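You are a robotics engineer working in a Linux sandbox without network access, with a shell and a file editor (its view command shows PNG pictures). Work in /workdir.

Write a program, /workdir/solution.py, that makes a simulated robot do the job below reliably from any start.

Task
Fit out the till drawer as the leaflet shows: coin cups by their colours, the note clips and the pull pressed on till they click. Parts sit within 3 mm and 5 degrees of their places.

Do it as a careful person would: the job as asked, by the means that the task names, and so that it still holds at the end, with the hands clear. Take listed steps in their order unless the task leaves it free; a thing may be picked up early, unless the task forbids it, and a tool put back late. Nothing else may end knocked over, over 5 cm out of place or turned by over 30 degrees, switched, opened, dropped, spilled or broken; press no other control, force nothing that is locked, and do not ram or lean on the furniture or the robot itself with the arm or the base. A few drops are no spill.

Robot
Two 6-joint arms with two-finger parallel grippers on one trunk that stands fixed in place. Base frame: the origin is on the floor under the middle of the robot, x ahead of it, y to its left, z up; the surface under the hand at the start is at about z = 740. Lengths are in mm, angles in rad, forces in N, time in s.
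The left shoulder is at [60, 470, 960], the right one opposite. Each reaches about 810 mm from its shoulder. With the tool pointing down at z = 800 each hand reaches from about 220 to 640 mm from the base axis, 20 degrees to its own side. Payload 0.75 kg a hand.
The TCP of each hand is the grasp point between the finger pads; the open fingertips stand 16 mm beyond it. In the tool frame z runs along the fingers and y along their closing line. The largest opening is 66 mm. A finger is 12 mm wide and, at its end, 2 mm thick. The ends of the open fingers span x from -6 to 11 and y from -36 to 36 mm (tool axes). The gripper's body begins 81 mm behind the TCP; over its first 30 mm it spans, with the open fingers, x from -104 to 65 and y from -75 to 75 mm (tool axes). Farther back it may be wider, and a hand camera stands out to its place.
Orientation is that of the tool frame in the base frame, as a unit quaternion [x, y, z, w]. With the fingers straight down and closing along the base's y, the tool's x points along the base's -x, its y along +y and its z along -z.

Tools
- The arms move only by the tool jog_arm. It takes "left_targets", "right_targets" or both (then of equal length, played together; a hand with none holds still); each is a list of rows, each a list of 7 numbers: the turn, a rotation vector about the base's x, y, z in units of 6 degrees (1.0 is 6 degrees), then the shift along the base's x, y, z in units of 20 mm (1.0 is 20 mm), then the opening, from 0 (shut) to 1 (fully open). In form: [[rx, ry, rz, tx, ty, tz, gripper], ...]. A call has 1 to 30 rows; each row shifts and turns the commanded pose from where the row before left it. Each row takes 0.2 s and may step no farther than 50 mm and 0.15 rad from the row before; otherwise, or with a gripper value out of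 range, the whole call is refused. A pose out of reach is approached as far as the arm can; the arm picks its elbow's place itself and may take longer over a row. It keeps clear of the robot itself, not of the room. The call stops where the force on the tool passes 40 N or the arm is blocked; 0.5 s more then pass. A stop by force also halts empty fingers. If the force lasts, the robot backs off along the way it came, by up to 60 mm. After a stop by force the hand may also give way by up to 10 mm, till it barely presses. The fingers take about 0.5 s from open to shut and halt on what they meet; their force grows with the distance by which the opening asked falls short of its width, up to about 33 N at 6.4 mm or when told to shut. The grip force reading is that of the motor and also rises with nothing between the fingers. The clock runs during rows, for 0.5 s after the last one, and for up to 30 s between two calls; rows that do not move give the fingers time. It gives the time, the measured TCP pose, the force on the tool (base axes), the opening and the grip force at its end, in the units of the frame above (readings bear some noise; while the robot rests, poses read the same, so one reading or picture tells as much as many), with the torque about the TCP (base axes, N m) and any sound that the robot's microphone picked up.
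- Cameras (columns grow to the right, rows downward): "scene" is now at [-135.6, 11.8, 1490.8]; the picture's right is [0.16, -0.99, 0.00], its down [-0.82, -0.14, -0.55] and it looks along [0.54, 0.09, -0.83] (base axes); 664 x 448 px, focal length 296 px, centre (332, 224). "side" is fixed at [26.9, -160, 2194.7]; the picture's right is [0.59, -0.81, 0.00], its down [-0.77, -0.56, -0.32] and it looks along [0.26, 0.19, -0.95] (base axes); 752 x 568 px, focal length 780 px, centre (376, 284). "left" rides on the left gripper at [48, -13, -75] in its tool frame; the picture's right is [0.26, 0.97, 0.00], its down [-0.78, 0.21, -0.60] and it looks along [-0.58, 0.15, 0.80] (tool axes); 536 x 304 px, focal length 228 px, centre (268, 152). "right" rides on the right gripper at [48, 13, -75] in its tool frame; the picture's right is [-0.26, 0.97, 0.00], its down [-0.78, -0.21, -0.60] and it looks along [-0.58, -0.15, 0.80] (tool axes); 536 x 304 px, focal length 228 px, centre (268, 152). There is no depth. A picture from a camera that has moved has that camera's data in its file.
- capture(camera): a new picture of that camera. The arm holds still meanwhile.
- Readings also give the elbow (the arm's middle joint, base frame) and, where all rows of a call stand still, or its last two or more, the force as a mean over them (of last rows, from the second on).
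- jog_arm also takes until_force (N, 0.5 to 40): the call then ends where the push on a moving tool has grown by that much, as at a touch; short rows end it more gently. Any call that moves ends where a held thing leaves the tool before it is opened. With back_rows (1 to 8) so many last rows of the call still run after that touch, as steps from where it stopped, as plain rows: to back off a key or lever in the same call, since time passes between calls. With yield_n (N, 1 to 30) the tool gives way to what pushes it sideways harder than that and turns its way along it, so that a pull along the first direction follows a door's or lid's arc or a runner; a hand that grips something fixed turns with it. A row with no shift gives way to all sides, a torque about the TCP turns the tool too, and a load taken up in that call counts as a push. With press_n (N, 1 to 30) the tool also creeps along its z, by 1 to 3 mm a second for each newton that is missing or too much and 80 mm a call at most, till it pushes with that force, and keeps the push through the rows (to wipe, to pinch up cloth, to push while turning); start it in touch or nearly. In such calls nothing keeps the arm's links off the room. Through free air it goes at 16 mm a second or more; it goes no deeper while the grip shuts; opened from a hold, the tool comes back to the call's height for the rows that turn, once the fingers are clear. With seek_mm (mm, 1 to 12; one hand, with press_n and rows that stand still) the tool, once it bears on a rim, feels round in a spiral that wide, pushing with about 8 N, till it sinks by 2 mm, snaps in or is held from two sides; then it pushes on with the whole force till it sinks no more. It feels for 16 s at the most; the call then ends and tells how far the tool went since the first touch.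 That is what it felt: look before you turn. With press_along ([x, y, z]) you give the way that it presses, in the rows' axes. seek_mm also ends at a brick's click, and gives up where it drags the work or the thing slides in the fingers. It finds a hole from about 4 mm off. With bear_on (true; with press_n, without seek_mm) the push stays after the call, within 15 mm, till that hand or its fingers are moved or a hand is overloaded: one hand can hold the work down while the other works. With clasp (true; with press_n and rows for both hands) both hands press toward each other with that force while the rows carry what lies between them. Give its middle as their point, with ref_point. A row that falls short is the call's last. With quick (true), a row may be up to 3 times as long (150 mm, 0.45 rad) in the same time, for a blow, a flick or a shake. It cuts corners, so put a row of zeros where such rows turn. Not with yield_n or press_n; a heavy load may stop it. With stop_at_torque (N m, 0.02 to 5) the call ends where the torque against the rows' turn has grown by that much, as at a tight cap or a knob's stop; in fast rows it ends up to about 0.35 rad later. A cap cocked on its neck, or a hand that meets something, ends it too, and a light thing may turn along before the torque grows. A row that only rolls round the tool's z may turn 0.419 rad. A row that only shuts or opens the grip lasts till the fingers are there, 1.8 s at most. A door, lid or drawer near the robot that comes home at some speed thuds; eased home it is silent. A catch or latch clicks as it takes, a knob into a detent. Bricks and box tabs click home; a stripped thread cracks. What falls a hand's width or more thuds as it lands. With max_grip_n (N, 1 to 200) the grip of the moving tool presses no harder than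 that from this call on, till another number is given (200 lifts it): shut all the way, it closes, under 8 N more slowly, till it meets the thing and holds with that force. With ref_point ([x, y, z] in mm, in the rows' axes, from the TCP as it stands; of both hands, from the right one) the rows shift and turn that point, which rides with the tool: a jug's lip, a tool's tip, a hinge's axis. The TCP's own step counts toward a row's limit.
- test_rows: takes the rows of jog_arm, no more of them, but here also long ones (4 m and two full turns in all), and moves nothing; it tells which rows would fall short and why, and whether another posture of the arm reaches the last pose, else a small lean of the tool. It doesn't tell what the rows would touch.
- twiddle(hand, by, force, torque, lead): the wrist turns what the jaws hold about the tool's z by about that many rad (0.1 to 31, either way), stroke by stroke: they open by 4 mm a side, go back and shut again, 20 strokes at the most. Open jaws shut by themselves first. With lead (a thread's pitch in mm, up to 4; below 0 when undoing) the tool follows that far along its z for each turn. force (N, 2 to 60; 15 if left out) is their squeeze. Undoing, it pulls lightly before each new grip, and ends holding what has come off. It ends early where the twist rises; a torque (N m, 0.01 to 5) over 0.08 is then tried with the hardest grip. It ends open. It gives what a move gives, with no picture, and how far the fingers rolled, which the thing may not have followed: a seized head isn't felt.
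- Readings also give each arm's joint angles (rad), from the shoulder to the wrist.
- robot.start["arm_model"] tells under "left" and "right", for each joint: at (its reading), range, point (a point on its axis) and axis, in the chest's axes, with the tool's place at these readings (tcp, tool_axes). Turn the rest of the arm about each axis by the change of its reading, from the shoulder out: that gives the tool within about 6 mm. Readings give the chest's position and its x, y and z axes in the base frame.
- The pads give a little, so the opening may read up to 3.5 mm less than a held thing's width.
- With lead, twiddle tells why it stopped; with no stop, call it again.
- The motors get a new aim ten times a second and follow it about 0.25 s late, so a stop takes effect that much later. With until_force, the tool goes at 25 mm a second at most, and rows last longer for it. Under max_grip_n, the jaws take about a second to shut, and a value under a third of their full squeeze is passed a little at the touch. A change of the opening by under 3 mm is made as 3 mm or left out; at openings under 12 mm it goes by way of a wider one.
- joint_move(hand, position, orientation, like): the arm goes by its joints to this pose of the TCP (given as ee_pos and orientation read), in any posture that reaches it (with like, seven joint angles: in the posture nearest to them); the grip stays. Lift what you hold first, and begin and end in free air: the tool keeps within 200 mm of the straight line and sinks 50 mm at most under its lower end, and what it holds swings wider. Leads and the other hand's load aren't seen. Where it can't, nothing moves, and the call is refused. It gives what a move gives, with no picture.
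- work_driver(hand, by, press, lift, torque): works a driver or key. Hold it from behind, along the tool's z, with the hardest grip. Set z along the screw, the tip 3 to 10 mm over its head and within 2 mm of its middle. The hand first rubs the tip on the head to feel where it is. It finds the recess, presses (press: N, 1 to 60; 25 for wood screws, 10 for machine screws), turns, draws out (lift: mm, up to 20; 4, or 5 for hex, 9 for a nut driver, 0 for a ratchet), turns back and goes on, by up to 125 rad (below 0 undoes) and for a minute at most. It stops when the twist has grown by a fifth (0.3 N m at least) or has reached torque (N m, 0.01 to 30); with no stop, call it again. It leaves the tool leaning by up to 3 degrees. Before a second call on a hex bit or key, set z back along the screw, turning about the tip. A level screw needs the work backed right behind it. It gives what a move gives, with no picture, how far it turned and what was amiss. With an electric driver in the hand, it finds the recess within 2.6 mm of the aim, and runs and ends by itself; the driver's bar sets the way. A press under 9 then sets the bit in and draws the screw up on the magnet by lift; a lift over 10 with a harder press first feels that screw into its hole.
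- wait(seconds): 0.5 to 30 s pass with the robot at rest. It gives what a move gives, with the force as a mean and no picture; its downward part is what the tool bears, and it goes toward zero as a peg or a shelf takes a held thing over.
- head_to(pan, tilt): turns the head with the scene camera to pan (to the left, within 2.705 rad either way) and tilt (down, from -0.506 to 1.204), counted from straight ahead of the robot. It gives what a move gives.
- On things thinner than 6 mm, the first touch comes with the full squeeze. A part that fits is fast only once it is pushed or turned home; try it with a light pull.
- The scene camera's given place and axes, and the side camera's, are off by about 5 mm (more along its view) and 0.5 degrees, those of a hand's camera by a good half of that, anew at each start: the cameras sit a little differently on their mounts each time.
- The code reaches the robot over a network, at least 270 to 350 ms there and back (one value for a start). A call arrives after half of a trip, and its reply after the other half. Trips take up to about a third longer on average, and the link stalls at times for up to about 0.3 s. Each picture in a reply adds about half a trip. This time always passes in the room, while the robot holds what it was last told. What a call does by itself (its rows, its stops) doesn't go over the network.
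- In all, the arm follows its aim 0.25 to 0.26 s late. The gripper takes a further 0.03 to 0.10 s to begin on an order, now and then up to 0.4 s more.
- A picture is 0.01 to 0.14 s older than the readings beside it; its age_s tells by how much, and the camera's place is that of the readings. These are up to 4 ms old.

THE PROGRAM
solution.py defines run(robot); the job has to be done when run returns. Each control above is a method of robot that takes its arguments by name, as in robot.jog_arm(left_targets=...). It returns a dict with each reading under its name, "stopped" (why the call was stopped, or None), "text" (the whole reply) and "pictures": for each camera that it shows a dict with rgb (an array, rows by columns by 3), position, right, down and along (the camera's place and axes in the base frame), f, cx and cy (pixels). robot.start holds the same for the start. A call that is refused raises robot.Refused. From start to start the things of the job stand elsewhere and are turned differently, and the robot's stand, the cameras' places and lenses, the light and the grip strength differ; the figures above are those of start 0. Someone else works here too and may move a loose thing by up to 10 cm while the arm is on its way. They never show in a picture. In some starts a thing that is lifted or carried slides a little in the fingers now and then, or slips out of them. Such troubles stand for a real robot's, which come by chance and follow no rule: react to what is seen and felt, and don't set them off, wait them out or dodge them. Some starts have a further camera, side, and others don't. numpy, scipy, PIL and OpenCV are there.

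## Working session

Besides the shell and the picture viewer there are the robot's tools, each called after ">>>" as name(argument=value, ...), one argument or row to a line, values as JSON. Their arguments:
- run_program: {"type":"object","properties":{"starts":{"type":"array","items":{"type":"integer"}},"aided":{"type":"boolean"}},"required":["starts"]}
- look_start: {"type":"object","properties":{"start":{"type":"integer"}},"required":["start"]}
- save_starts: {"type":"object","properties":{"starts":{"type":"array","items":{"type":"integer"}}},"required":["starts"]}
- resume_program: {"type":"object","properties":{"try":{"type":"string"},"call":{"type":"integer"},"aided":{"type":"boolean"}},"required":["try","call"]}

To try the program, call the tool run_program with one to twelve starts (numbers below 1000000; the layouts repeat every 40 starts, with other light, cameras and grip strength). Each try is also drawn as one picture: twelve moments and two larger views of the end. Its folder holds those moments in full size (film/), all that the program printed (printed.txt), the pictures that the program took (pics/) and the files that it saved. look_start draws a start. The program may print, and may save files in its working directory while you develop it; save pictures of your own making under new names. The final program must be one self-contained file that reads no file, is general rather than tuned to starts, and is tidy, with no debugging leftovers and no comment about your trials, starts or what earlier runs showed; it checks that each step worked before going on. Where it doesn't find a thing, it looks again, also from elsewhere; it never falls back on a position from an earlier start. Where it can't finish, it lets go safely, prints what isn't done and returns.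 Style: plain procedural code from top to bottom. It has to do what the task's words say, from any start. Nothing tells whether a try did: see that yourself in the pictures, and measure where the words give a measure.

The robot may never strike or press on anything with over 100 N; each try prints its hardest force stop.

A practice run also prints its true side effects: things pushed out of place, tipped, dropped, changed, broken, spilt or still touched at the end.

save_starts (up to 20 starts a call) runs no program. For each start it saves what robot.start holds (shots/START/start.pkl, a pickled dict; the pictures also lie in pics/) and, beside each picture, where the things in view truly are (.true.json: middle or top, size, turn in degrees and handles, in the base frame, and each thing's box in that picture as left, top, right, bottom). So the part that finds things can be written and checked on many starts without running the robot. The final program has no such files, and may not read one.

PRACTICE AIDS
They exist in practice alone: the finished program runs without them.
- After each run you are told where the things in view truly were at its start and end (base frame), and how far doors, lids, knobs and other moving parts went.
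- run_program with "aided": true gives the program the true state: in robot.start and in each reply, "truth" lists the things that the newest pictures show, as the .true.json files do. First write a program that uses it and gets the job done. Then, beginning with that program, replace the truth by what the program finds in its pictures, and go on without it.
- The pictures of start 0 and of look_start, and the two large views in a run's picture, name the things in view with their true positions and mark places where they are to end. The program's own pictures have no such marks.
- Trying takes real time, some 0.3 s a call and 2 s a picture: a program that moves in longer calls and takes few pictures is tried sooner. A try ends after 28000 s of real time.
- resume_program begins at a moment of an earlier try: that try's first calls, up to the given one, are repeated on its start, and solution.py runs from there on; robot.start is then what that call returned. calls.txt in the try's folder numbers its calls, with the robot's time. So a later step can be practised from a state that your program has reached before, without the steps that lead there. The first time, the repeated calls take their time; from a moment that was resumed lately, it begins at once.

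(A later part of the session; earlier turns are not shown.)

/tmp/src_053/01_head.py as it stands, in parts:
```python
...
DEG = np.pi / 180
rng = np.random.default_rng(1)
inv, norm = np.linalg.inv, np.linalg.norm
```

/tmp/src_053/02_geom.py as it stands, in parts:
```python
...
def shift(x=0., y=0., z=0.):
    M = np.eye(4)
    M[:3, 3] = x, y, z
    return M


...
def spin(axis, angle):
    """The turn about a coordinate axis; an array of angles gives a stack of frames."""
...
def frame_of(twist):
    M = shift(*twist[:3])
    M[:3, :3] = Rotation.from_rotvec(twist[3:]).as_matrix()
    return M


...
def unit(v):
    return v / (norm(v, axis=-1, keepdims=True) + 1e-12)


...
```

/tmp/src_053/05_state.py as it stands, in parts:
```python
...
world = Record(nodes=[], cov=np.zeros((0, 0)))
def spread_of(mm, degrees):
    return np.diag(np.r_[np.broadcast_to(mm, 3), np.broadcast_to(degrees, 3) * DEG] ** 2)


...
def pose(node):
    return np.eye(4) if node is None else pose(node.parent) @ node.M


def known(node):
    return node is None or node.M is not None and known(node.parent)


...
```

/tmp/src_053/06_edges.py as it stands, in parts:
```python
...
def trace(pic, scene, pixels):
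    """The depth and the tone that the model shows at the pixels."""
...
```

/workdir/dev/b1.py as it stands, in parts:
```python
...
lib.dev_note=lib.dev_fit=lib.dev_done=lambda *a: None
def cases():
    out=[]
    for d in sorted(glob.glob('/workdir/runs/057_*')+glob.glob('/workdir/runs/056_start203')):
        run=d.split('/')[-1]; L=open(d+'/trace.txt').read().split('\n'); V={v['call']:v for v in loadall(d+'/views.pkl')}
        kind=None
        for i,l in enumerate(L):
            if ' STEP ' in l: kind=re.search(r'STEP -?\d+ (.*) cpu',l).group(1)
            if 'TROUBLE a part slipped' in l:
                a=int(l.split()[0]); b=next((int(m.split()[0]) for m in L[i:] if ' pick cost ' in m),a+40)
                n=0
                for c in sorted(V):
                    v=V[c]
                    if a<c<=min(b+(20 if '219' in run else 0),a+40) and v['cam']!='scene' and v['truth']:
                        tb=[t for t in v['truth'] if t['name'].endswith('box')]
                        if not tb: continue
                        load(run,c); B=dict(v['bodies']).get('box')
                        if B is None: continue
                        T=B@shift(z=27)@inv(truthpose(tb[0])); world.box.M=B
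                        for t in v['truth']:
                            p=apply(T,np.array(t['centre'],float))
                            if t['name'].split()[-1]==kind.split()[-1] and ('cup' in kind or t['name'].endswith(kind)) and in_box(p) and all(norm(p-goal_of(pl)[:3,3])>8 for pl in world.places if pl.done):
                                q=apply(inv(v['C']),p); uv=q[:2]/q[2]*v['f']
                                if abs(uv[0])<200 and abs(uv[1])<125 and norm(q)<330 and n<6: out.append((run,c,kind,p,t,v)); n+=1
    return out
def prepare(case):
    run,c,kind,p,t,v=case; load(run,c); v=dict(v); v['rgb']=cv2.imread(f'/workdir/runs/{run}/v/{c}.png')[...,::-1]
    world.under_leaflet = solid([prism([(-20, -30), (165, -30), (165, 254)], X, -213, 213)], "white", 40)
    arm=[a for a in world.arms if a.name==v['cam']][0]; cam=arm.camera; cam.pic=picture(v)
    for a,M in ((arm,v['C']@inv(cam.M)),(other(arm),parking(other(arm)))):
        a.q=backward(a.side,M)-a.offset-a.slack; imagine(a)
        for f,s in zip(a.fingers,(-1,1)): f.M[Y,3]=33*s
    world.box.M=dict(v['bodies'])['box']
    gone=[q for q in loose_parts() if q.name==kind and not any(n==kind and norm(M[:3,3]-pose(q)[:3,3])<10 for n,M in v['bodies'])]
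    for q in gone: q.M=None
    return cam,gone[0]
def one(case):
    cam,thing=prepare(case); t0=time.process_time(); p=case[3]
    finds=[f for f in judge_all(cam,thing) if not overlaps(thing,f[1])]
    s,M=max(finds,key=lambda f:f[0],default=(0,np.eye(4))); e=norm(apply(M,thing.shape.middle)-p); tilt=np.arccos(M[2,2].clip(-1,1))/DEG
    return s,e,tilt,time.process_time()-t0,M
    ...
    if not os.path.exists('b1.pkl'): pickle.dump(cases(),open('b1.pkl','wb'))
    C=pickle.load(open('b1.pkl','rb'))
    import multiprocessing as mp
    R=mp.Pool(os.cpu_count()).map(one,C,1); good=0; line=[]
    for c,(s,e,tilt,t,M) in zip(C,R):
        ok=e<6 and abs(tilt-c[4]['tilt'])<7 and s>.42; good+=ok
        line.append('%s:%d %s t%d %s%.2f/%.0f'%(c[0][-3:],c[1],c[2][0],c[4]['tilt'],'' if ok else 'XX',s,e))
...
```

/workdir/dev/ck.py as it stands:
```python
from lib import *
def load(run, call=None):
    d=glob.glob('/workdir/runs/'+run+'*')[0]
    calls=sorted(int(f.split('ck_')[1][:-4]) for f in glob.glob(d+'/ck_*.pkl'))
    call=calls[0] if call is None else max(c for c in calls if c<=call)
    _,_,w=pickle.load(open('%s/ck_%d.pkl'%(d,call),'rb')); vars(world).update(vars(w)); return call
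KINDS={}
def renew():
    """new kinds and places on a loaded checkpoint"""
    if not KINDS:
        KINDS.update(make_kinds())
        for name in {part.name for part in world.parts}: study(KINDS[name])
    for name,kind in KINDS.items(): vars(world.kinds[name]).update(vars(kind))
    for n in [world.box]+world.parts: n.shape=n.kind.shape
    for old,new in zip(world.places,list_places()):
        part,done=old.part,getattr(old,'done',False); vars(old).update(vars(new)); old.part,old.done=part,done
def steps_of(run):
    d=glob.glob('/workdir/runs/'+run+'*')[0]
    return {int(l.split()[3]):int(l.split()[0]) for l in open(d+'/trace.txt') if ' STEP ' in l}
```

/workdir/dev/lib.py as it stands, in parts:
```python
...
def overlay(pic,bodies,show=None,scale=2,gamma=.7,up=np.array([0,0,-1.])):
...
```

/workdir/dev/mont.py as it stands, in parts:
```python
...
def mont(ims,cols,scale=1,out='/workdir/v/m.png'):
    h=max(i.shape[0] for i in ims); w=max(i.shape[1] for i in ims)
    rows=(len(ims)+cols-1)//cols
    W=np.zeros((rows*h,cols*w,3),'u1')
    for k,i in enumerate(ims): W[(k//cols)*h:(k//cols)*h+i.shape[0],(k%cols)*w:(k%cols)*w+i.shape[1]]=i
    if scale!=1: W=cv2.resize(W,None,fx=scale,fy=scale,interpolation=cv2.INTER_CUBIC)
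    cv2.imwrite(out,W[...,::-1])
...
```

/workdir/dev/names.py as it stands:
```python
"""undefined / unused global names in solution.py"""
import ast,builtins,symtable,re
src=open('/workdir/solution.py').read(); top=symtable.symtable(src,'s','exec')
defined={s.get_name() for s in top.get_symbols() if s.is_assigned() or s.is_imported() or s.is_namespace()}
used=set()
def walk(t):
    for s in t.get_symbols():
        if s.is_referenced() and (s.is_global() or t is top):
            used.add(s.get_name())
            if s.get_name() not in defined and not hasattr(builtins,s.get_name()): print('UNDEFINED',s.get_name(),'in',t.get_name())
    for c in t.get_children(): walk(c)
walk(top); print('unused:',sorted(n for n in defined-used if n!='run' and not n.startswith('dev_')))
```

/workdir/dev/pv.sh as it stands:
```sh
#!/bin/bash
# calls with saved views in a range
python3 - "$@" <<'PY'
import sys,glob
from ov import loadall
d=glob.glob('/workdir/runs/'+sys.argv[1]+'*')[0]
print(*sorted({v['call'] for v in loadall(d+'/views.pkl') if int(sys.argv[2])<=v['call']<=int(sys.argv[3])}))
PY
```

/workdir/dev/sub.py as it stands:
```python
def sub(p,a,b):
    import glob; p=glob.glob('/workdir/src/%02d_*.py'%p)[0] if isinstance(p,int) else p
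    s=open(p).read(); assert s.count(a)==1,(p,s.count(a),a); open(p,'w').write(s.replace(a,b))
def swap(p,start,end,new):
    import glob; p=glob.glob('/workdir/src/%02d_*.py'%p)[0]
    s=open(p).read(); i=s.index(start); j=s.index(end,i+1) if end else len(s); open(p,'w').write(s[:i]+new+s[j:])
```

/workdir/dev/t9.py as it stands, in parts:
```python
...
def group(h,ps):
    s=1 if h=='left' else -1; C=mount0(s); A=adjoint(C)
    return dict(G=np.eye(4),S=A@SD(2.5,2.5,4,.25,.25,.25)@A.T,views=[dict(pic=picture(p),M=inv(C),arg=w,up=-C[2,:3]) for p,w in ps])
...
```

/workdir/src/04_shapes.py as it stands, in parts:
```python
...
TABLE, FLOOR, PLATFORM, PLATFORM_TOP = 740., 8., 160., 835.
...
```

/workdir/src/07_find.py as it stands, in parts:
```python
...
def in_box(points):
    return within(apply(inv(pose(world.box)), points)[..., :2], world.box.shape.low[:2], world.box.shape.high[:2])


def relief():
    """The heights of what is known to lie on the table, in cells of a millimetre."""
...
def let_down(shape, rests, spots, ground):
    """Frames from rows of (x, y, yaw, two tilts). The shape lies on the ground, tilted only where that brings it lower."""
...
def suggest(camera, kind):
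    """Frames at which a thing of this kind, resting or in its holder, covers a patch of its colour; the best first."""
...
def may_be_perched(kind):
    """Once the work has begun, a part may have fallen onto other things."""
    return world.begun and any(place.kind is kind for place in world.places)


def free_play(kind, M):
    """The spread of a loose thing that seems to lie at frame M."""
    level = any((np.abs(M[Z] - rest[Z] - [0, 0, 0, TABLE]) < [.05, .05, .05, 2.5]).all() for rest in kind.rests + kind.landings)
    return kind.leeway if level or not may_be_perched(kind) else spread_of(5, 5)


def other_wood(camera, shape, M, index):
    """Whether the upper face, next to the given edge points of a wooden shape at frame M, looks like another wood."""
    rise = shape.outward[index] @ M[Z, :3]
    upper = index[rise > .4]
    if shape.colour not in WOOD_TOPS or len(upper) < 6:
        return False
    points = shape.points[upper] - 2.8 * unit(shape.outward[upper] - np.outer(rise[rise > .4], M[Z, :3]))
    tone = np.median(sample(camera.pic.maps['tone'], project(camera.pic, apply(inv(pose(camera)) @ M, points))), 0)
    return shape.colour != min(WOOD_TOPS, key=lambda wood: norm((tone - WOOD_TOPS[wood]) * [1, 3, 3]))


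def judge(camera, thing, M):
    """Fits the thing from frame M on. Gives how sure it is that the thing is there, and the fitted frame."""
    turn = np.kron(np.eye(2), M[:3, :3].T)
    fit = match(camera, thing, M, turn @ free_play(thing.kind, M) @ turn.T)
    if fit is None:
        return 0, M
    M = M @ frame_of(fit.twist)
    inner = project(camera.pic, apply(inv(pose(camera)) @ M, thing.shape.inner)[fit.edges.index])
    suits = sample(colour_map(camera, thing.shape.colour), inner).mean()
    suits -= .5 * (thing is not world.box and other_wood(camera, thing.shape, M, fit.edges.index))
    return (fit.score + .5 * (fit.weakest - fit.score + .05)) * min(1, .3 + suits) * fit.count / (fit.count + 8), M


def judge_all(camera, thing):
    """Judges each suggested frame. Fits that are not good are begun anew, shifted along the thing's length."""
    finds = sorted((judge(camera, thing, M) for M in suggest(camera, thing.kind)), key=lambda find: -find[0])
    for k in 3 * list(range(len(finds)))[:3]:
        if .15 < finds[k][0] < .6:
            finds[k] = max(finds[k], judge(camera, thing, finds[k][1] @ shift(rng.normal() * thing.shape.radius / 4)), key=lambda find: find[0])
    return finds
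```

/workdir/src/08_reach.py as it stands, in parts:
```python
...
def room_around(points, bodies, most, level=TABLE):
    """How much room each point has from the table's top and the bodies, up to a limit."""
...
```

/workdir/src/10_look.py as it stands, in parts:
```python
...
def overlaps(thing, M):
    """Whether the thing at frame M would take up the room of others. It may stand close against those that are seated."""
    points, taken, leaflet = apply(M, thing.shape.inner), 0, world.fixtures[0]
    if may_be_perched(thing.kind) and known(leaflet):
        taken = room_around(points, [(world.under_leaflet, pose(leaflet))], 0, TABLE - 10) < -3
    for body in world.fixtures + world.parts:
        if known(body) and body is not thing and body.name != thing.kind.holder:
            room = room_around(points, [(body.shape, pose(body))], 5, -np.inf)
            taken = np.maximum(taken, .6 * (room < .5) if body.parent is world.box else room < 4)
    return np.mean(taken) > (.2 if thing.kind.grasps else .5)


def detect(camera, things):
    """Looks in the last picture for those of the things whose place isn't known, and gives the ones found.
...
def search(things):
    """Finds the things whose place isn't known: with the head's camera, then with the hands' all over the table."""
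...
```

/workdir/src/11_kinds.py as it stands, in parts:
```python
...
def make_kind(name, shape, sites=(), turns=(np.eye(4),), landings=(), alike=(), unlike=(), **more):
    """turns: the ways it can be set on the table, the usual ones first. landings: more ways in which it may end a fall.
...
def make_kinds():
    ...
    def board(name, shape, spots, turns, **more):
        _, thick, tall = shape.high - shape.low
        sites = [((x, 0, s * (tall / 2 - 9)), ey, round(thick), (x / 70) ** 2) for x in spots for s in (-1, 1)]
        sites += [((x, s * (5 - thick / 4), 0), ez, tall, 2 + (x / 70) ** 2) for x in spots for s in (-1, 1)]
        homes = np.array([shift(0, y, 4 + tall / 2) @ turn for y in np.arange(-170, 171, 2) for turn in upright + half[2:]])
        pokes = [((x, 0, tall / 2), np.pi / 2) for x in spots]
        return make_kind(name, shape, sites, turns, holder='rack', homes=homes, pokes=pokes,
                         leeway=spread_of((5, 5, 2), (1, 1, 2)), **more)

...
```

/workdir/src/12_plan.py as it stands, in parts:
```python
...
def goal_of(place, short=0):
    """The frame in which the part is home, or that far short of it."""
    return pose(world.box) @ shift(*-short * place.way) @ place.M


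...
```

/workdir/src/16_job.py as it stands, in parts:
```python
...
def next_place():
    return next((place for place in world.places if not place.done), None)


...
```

```bash
cd /workdir/dev; cp ../src/07_find.py /tmp/07.bak; python3 - <<'EOF'
from sub import *
swap(7, "def judge_all(", None, '''def jostled(camera, kind, M):
    """A frame that is a little turned from M, or tumbled, and nearer to the camera or farther."""
    middle = shift(*kind.shape.middle)
    turn = frame_of(np.r_[0, 0, 0, rng.normal(size=3) * [.25, *2 * [9 / kind.shape.radius]]])
    tumbles = [*kind.unlike, *kind.tumbles]
    if tumbles and rng.random() < TUMBLE:
        turn = turn @ tumbles[rng.integers(len(tumbles))]
    return shift(*unit(M[:3, 3] - pose(camera)[:3, 3]) * rng.normal() * 12) @ M @ middle @ turn @ inv(middle)


def judge_all(camera, thing):
    """Judges each suggested frame. Fits that are not good are begun anew, shifted along the thing's length.
    A part that has fallen may lie at any slant, which is sought by trial."""
    finds = sorted((judge(camera, thing, M) for M in suggest(camera, thing.kind)), key=lambda find: -find[0])
    for k in 3 * list(range(len(finds)))[:3]:
        if .15 < finds[k][0] < .6:
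            finds[k] = max(finds[k], judge(camera, thing, finds[k][1] @ shift(rng.normal() * thing.shape.radius / 4)), key=lambda find: find[0])
    for count, rounds in PLAN if camera.parent and may_be_perched(thing.kind) else []:
        finds = sorted((find for find in finds if not overlaps(thing, find[1])), key=lambda find: -find[0])
        for k in rounds * list(range(len(finds)))[:count]:
            if finds[k][0] > .2:
                score, M = judge(camera, thing, jostled(camera, thing.kind, finds[k][1]))
                if score > finds[k][0] - .12:
                    score, M = judge(camera, thing, M)
                if score > finds[k][0] and not overlaps(thing, M):
                    finds[k] = score, M
    return finds
''')
EOF
cat >> b1.py <<'EOF'
EOF
sed -i 's/^def cases():/lib.TUMBLE=float(os.environ.get("T",.4)); lib.PLAN=eval(os.environ.get("P","[(6,5),(3,8),(1,15)]"))\ndef cases():/' b1.py; time python3 b1.py x
```

```text
203:643 y t39 XX0.55/24 | 203:645 y t39 XX0.50/31 | 214:165 l t9 XX0.75/70 | 214:386 s t90 XX0.56/35 | 214:406 s t90 XX0.67/86 | 214:409 s t90 XX0.67/29 | 215:373 s t0 XX0.68/50 | 215:772 y t42 XX0.74/5 | 215:774 y t42 XX0.60/22 | 216:574 y t36 XX0.62/4 | 216:577 y t36 XX0.77/13 | 217:563 r t47 XX0.60/7 | 217:565 r t47 XX0.57/6 | 217:664 r t34 XX0.66/8 | 217:666 r t34 XX0.71/5 | 217:741 r t0 XX0.73/101 | 217:741 r t90 XX0.64/41 | 217:743 r t0 XX0.73/103 | 217:743 r t90 XX0.59/13 | 217:745 r t0 XX0.73/103 | 217:924 y t0 XX0.68/10 | 217:927 y t0 XX0.73/9 | 217:1010 y t34 XX0.62/3 | 217:1012 y t34 XX0.58/39 | 218:438 r t39 XX0.68/7 | 218:441 r t39 XX0.76/2 | 218:664 y t30 XX0.75/2 | 218:666 y t30 XX0.56/6 | 218:681 y t30 XX0.50/18 | 218:685 y t30 XX0.69/16 | 218:688 y t30 XX0.52/8 | 219:567 y t60 XX0.76/4 | 219:570 y t60 XX0.64/38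 | 219:573 y t60 XX0.76/3 | 219:575 y t60 XX0.44/54 | 219:577 y t60 XX0.71/20 | 219:579 y t60 XX0.73/2 | 219:628 y t23 XX0.50/9 | 219:632 y t23 XX0.72/2 | 219:638 y t3 XX0.56/57 | 219:640 y t1 XX0.56/30 | 219:789 g t46 XX0.59/14 | 219:796 g t46 XX0.49/1 | 219:800 g t46 XX0.51/17 | 219:802 g t46 XX0.63/12 | 219:940 g t40 XX0.54/70 | 219:940 g t90 XX0.49/30 | 219:942 g t40 XX0.46/196 | 219:942 g t90 XX0.52/326 | 220:570 y t61 XX0.74/2 | 220:573 y t61 XX0.63/4 | 220:575 y t61 XX0.74/6 | 220:577 y t61 XX0.75/5 | 220:587 y t61 XX0.75/6 | 220:590 y t61 XX0.72/3 | 220:821 g t27 XX0.65/184 | 221:444 r t90 XX0.74/27 | 221:449 r t90 XX0.53/38 | 221:580 y t31 XX0.77/5 | 221:699 y t0 XX0.74/3 | 221:764 g t0 XX0.64/224 | 223:395 r t40 XX0.68/9 | 223:397 r t40 XX0.67/7 | 223:517 r t0 XX0.59/26 | 223:519 r t0 XX0.70/2 | 223:671 y t0 XX0.76/18 | 223:673 y t0 XX0.67/18 | 224:702 y t33 XX0.59/4 | 224:705 y t33 XX0.60/15 | 224:710 y t33 XX0.54/19 | 224:925 g t30 XX0.64/5 | 224:927 g t30 XX0.58/2
40 112 cpu 2.710999417901786
real	2m37.433s
user	4m58.805s
sys	0m7.486s
```

```bash
cd /workdir/dev; python3 - <<'EOF'
from sub import *
sub('b1.py', """    finds=[f for f in judge_all(cam,thing) if not overlaps(thing,f[1])]
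    s,M=max(finds,key=lambda f:f[0],default=(0,np.eye(4))); e=""", """    s,M=(judge(cam,thing,pose(thing))[0],pose(thing)) if detect(cam,[thing]) else (0,np.eye(4)); e=""")
sub('b1.py', "    C=pickle.load(open('b1.pkl','rb'))\n", "    C=[c for c in pickle.load(open('b1.pkl','rb')) if (c[0][-3:],c[4]['tilt']//10) not in [('219',0),('219',9)] and not (c[0][-3:]=='217' and c[2][0]=='r' and c[4]['tilt']<5) and c[1] not in (940,942)]\n")
sub('b1.py', "ok=e<6 and", "ok=e<9 and")
sub('b1.py', "lib.TUMBLE=", "lib.RICH=float(os.environ.get('R',0)); lib.TUMBLE=")
sub(7, '''def judge(camera, thing, M):
    """Fits the thing from frame M on. Gives how sure it is that the thing is there, and the fitted frame."""''', '''def judge(camera, thing, M, scant=8):
    """Fits the thing from frame M on. Gives how sure it is that the thing is there, and the fitted frame.
    A fit on a scant number of edge points counts half."""''')
sub(7, "fit.count / (fit.count + 8), M", "fit.count / (fit.count + scant), M")
swap(7, "    for count, rounds in PLAN", None, '''    return seek_slant(camera, thing, finds) if camera.parent and may_be_perched(thing.kind) else finds
''')
sub(7, "def judge_all(", '''def seek_slant(camera, thing, finds):
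    """A part that has fallen may lie at any slant. Betters the finds by trial; the more edges a fit explains, the better."""
    finds = [judge(camera, thing, M, RICH) for score, M in finds if score > .15 and not overlaps(thing, M)]
    for count, rounds in PLAN:
        finds.sort(key=lambda find: -find[0])
        for k in rounds * list(range(len(finds)))[:count]:
            score, M = judge(camera, thing, jostled(camera, thing.kind, finds[k][1]), RICH)
            if score > .8 * finds[k][0]:
                score, M = judge(camera, thing, M, RICH)
            if score > finds[k][0] and not overlaps(thing, M):
                finds[k] = score, M
    return [judge(camera, thing, M) for _, M in finds]


def judge_all(''')
sub(7, """ shifted along the thing's length.
    A part that has fallen may lie at any slant, which is sought by trial.\"\"\"""", """ shifted along the thing's length.\"\"\"""")
EOF
R=8 P='[]' python3 b1.py; R=8 python3 b1.py; R=80 python3 b1.py x
```

```text
44 103 cpu 1.499850182679612
62 103 cpu 3.309987751504855
203:643 y t39 XX0.41/10 | 203:645 y t39 XX0.50/18 | 213:452 r t26 XX0.53/30 | 214:165 l t9 XX0.74/7 | 214:167 l t9 XX0.55/55 | 214:386 s t90 XX0.55/24 | 214:406 s t90 XX0.51/9 | 214:409 s t90 XX0.45/19 | 215:373 s t0 XX0.62/6 | 215:772 y t42 XX0.48/15 | 215:889 g t44 XX0.38/51 | 217:563 r t47 XX0.52/5 | 217:664 r t34 XX0.66/30 | 217:666 r t34 XX0.53/3 | 217:741 r t90 XX0.56/43 | 217:924 y t0 XX0.68/10 | 217:1010 y t34 XX0.59/41 | 217:1012 y t34 XX0.57/12 | 218:664 y t30 XX0.52/55 | 218:685 y t30 XX0.59/20 | 218:688 y t30 XX0.55/16 | 219:573 y t60 XX0.75/3 | 219:575 y t60 XX0.00/903 | 219:577 y t60 XX0.64/1 | 219:579 y t60 XX0.72/2 | 219:802 g t46 XX0.54/12 | 220:570 y t61 XX0.70/2 | 220:577 y t61 XX0.72/2 | 220:587 y t61 XX0.73/7 | 220:821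 g t27 XX0.59/229 | 221:123 l t0 XX0.42/0 | 221:444 r t90 XX0.73/27 | 221:446 r t90 XX0.63/7 | 221:580 y t31 XX0.59/8 | 221:764 g t0 XX0.51/6 | 221:772 g t0 XX0.74/10 | 223:517 r t0 XX0.51/12 | 223:671 y t0 XX0.59/12 | 223:673 y t0 XX0.60/4 | 223:808 g t40 XX0.47/15 | 224:258 l t9 XX0.68/10 | 224:702 y t33 XX0.45/5 | 224:710 y t33 XX0.43/1 | 224:925 g t30 XX0.62/7 | 224:927 g t30 XX0.54/25
58 103 cpu 3.343042038757282
```

```bash
cd /workdir/dev; R=8 T=.55 P='[(10,6),(5,8),(2,12)]' python3 b1.py; grep -E "^(38[0-9]|39[0-9]|4[0-6][0-9]) " /workdir/runs/057_start214/trace.txt | cut -c1-220 | grep -v "truth\| fit \|again\|finds\|way round" | head -40;  ./pv.sh 057_start214 380 470
```

```text
58 103 cpu 4.379857111029127
380 770 TROUBLE a part slipped out of the fingers
406 832   detect short divider 0.53 [405. 128. 762.] True
409 841   confirmed short divider 0.58
409 841 pick cost 0.56 ['short divider', 'left'] [np.int64(294), 13]
415 860 pick cost -1.04 ['short divider', 'left'] [np.int64(294), 13]
423 878   reply jog_arm stopped in row 5 (left hand): the force on the tool passed its limit at 40 N (the readings are from after the stop); the commanded pose is now the measured one {'stopped in row 5 (left hand)': 'th
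423 878 TROUBLE stopped in row 5 (left hand): the force on the tool passed its limit at 40 N (the readings are from after the stop); the commanded pose is now the measured one
424 880 pick cost -0.58 ['short divider', 'left'] [np.int64(294), 13]
429 886 TROUBLE the short divider is not where it was
434 896   detect short divider 0.57 [421. 130. 756.] True
437 906   confirmed short divider 0.56
437 906 pick cost -1.06 ['short divider', 'left'] [np.int64(165), 13]
442 919 pick cost -1.25 ['short divider', 'left'] [np.int64(228), 13]
449 931   reply jog_arm stopped in row 7 (left hand): the force on the tool passed its limit at 44 N (the readings are from after the stop); the commanded pose is now the measured one {'stopped in row 7 (left hand)': 'th
449 931 TROUBLE stopped in row 7 (left hand): the force on the tool passed its limit at 44 N (the readings are from after the stop); the commanded pose is now the measured one
450 933 pick cost -2.48 ['short divider', 'left'] [np.int64(294), 13]
459 947   reply jog_arm None {'heard': 'thud'}
459 947 TROUBLE the fingers met something on the way to the short divider
462 956 TROUBLE the short divider can be neither taken nor shifted
384 386 388 391 394 396 398 400 402 404 406 409 412 415 418 420 427 429 432 434 437 440 442 444 446 453 455 462 465 467 469
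```

```bash
cd /workdir/dev; python3 ov.py 057_start214 3 0.6 386 406 409 415 420 437 442 446 462
```

```text
(no output)
```

View /workdir/v/m.png

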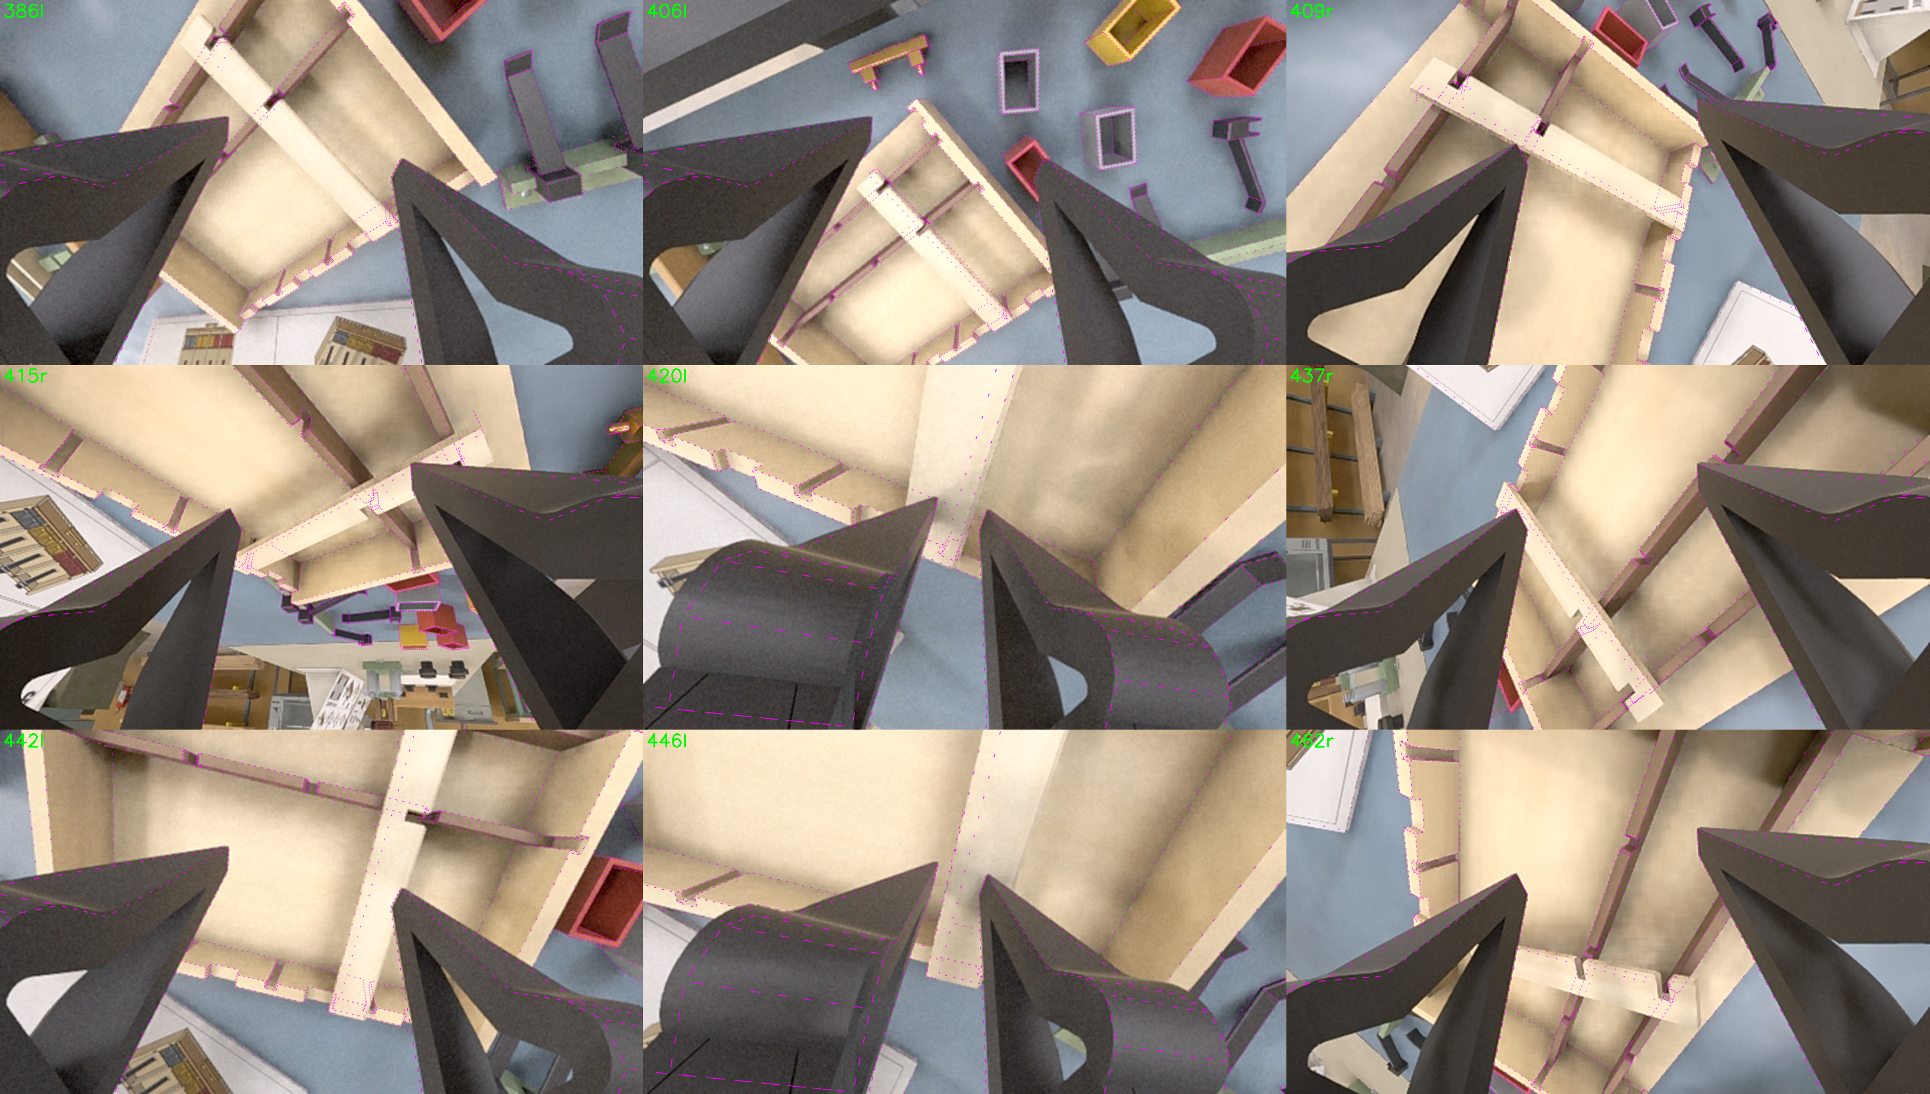

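```bash
cd /workdir/dev; python3 - <<'EOF'
from sub import *
sub(7, '''def judge(camera, thing, M, scant=8):
    """Fits the thing from frame M on. Gives how sure it is that the thing is there, and the fitted frame.
    A fit on a scant number of edge points counts half."""''', '''def judge(camera, thing, M):
    """Fits the thing from frame M on. Gives how sure it is that the thing is there, and the fitted frame."""''')
sub(7, "(fit.count + scant)", "(fit.count + 8)")
swap(7, "def jostled(", "def judge_all(", '''def jostled(camera, kind, M):
    """A frame that is a little turned from M, or tumbled, and nearer to the camera or farther."""
    middle, tumbles = shift(*kind.shape.middle), [*kind.unlike, *kind.tumbles]
    turn = frame_of(np.r_[0, 0, 0, rng.normal(size=3) * [.25, *2 * [9 / kind.shape.radius]]])
    if tumbles and rng.random() < .4:
        turn = turn @ tumbles[rng.integers(len(tumbles))]
    return shift(*unit(M[:3, 3] - pose(camera)[:3, 3]) * rng.normal() * 12) @ M @ middle @ turn @ inv(middle)


def seek_slant(camera, thing, finds):
    """A part that has fallen onto other things may lie at any slant. Betters such finds by trial."""
    def is_perched(M):
        return known(world.box) and in_box(M[:3, 3]) or not lies_level(thing.kind, M)

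    perched = [(score, M) for score, M in finds if score > .15 and is_perched(M) and not overlaps(thing, M)]
    for count, rounds in [(6, 5), (3, 8), (1, 15)]:
        perched.sort(key=lambda find: -find[0])
        for k in rounds * list(range(len(perched)))[:count]:
            score, M = judge(camera, thing, jostled(camera, thing.kind, perched[k][1]))
            if score > .8 * perched[k][0]:
                score, M = judge(camera, thing, M)
            if score > perched[k][0] and not overlaps(thing, M):
                perched[k] = score, M
    return [(score - .06, M) for score, M in perched]


''')
sub(7, "    return seek_slant(camera, thing, finds) if camera.parent and may_be_perched(thing.kind) else finds\n",
 "    return finds + seek_slant(camera, thing, finds) if camera.parent and may_be_perched(thing.kind) else finds\n")
swap(7, "def free_play(", "def other_wood(", '''def lies_level(kind, M):
    return any((np.abs(M[Z] - rest[Z] - [0, 0, 0, TABLE]) < [.05, .05, .05, 2.5]).all() for rest in kind.rests + kind.landings)


def free_play(kind, M):
    """The spread of a loose thing that seems to lie at frame M."""
    return kind.leeway if lies_level(kind, M) or not may_be_perched(kind) else spread_of(5, 5)


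''')
sub(11, "        return make_kind(name, shape, sites, turns, holder='rack', homes=homes, pokes=pokes,\n", "        return make_kind(name, shape, sites, turns, holder='rack', homes=homes, pokes=pokes, tumbles=flat,\n")
sub('b1.py', "    return cam,gone[0]", "    if 'divider' in kind: gone[0].kind.tumbles=[spin(X,s*np.pi/2) for s in (-1,1)]\n    return cam,gone[0]")
sub('b1.py', "    import multi", "    if os.environ.get('K'): C=[c for c in C if os.environ['K'] in c[2]]*2\n    import multi")
EOF
K=div python3 b1.py a; python3 b1.py
```

```text
213:271 s t9 0.67/1 | 213:274 s t9 0.65/1 | 214:165 l t9 XX0.74/26 | 214:167 l t9 XX0.67/5 | 214:386 s t90 XX0.58/40 | 214:406 s t90 XX0.61/42 | 214:409 s t90 XX0.60/26 | 215:373 s t0 XX0.56/8 | 215:376 s t0 0.76/1 | 217:179 s t6 0.74/0 | 217:181 s t6 0.76/1 | 221:123 l t0 0.73/2 | 221:125 l t0 0.77/1 | 224:256 l t9 0.72/1 | 224:258 l t9 XX0.68/8 | 224:260 l t9 0.60/6 | 213:271 s t9 0.65/8 | 213:274 s t9 0.65/1 | 214:165 l t9 XX0.79/11 | 214:167 l t9 XX0.60/12 | 214:386 s t90 XX0.46/29 | 214:406 s t90 XX0.58/20 | 214:409 s t90 XX0.00/888 | 215:373 s t0 0.59/1 | 215:376 s t0 0.77/0 | 217:179 s t6 0.74/0 | 217:181 s t6 0.76/1 | 221:123 l t0 0.73/2 | 221:125 l t0 0.78/1 | 224:256 l t9 0.72/1 | 224:258 l t9 0.79/1 | 224:260 l t9 XX0.72/62
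19 32 cpu 2.40817640834375
53 103 cpu 2.845590569320388
```

```bash
cd /workdir/dev; python3 - <<'EOF'
from sub import *
sub(7, "    return [(score - .06, M) for score, M in perched]", "    return [find for find in perched if find[0] > thing.kind.sure + .1]")
EOF
cat > t101.py <<'EOF'
from b1 import *
C=[c for c in pickle.load(open('b1.pkl','rb')) if c[0][-3:]=='214' and c[1]>380]; ims=[]
for c in C:
    cam,thing=prepare(c); t=c[4]
    best=max((judge(cam,thing,judge(cam,thing,shift(*c[3])@spin(Z,t['yaw']*DEG+a)@spin(Y,b)@spin(X,s*np.pi/2))[1]) for s in (-1,1) for a in (0,np.pi) for b in (-.04,.04)),key=lambda f:f[0])
    finds=sorted(judge_all(cam,thing),key=lambda f:-f[0])
    print(best[0],[round(f[0],2) for f in finds][:5]); print((inv(pose(world.box))@finds[0][1])[:3].round(2).tolist())
    for M in (best[1],finds[0][1]): ims.append(overlay(cam.pic,[(thing.shape,inv(pose(cam))@M)],scale=1))
mont(ims,2)
EOF
python3 t101.py
```

```text
0.6393330325726628 [np.float64(0.65), np.float64(0.56), np.float64(0.18), np.float64(0.18), np.float64(0.15)]
[[-0.06, -0.97, -0.23, -62.92], [0.98, -0.01, -0.2, -13.46], [0.19, -0.23, 0.95, 10.73]]
0.6452645957365579 [np.float64(0.65), np.float64(0.65), np.float64(0.65), np.float64(0.5), np.float64(0.41)]
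[[-0.01, -0.01, 1.0, -63.01], [1.0, -0.04, 0.01, 7.26], [0.04, 1.0, 0.01, 41.23]]
0.6106648564151087 [np.float64(0.31), np.float64(0.29), np.float64(0.29), np.float64(0.23), np.float64(0.23)]
[[-0.12, 0.71, -0.69, -480.52], [-0.99, -0.04, 0.14, 304.01], [0.07, 0.7, 0.71, 26.34]]
```

View /workdir/v/m.png

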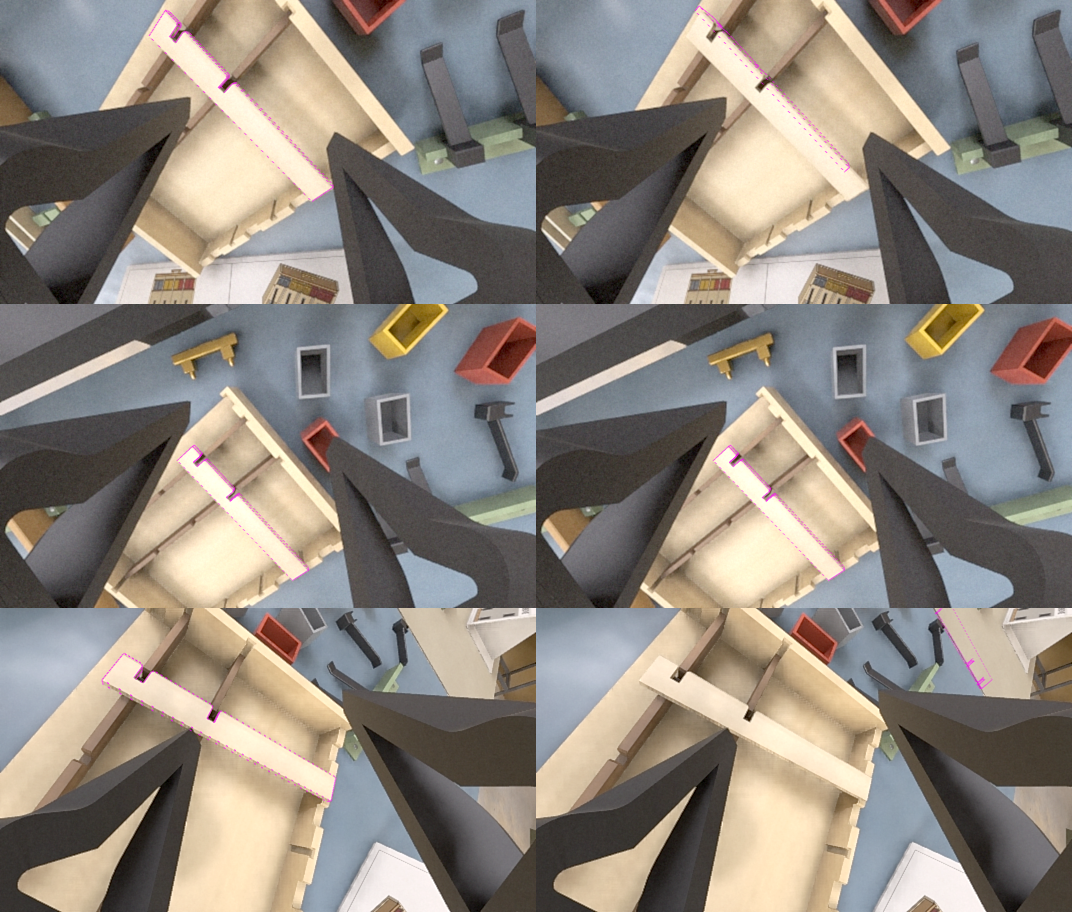

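```bash
cd /workdir/dev; grep -n "def lose" -A14 ../src/*.py; python3 - <<'EOF'
from sub import *
sub(10, """    if may_be_perched(thing.kind) and known(leaflet):
        taken = room_around(points, [(world.under_leaflet, pose(leaflet))], 0, TABLE - 10) < -3
""", """    if may_be_perched(thing.kind) and known(leaflet) and known(world.box):
        taken = room_around(points, [(world.under_leaflet, pose(leaflet))], 0, TABLE - 7 + (FLOOR + 4) * in_box(points)) < -3
""")
sub(7, "def seek_slant(", '''def straight_down(thing, count=14):
    """Frames at which the thing may have come to lie, below where it was last."""
    M, rests = thing.last, thing.kind.rests + thing.kind.landings
    spots = [*M[:2, 3], np.arctan2(M[Y, X], M[X, X]), 0, 0] + rng.normal(size=(count, 5)) * [7, 7, *3 * [6 / thing.shape.radius]]
    return let_down(thing.shape, rng.choice(rests, count), spots, relief())


def seek_slant(''')
sub(7, """    perched = [(score, M) for""", """    if thing.last is not None:
        finds = finds + [judge(camera, thing, M) for M in straight_down(thing)]
    perched = [(score, M) for""")
sub('b1.py', "    return cam,gone[0]", "    gone[0].last=shift(*rng.normal(size=2)*3,40)@goal_of(next_place())\n    return cam,gone[0]")
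EOF
python3 b1.py x
```

```text
../src/09_move.py:18:def lose(thing):
../src/09_move.py-19-    """Forgets where a thing is."""
../src/09_move.py-20-    thing.last, arm = pose(thing), arm_of(thing)
../src/09_move.py-21-    thing.parent, thing.M, world.unsought = None, None, True
../src/09_move.py-22-    if arm:
../src/09_move.py-23-        arm.held = None
../src/09_move.py-24-
../src/09_move.py-25-
../src/09_move.py-26-def start_anew(arm):
../src/09_move.py-27-    """Counts from where the arm stands, as the aim of its motors is no longer known."""
../src/09_move.py-28-    arm.want, arm.aim, arm.synced = arm.q, arm.q + arm.sag + FRICTION * arm.way, False
../src/09_move.py-29-
../src/09_move.py-30-
../src/09_move.py-31-def send(*moves, **options):
../src/09_move.py-32-    """Plays rows; each move is (arm, rows)."""
203:643 y t39 XX0.44/10 | 203:645 y t39 XX0.37/35 | 214:167 l t9 XX0.69/3 | 214:386 s t90 XX0.70/1 | 214:406 s t90 XX0.73/95 | 214:409 s t90 XX0.46/509 | 215:373 s t0 XX0.23/6 | 215:889 g t44 XX0.00/918 | 215:893 g t44 XX0.38/16 | 216:577 y t36 XX0.71/11 | 217:563 r t47 XX0.42/17 | 217:565 r t47 XX0.00/886 | 217:664 r t34 XX0.55/25 | 217:666 r t34 XX0.52/2 | 217:741 r t90 XX0.59/47 | 217:743 r t90 XX0.64/99 | 217:927 y t0 XX0.26/5 | 217:1010 y t34 XX0.63/8 | 217:1012 y t34 XX0.48/49 | 218:664 y t30 XX0.74/2 | 218:666 y t30 XX0.53/2 | 218:681 y t30 XX0.00/914 | 218:685 y t30 XX0.72/24 | 218:688 y t30 XX0.63/5 | 219:567 y t60 XX0.69/32 | 219:570 y t60 XX0.67/74 | 219:575 y t60 XX0.75/4 | 219:800 g t46 XX0.39/13 | 219:802 g t46 XX0.59/12 | 220:570 y t61 XX0.49/42 | 220:573 y t61 XX0.62/21 | 220:587 y t61 XX0.69/6 | 221:444 r t90 XX0.73/26 | 221:699 y t0 XX0.61/11 | 221:764 g t0 XX0.41/6 | 221:772 g t0 XX0.54/11 | 223:397 r t40 XX0.66/15 | 223:517 r t0 XX0.55/23 | 223:671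 y t0 XX0.58/9 | 223:673 y t0 XX0.62/3 | 224:258 l t9 XX0.76/33 | 224:702 y t33 XX0.56/10 | 224:705 y t33 XX0.59/12 | 224:710 y t33 XX0.00/935 | 224:925 g t30 XX0.62/7 | 224:927 g t30 XX0.50/35
57 103 cpu 3.3572562455631076
```

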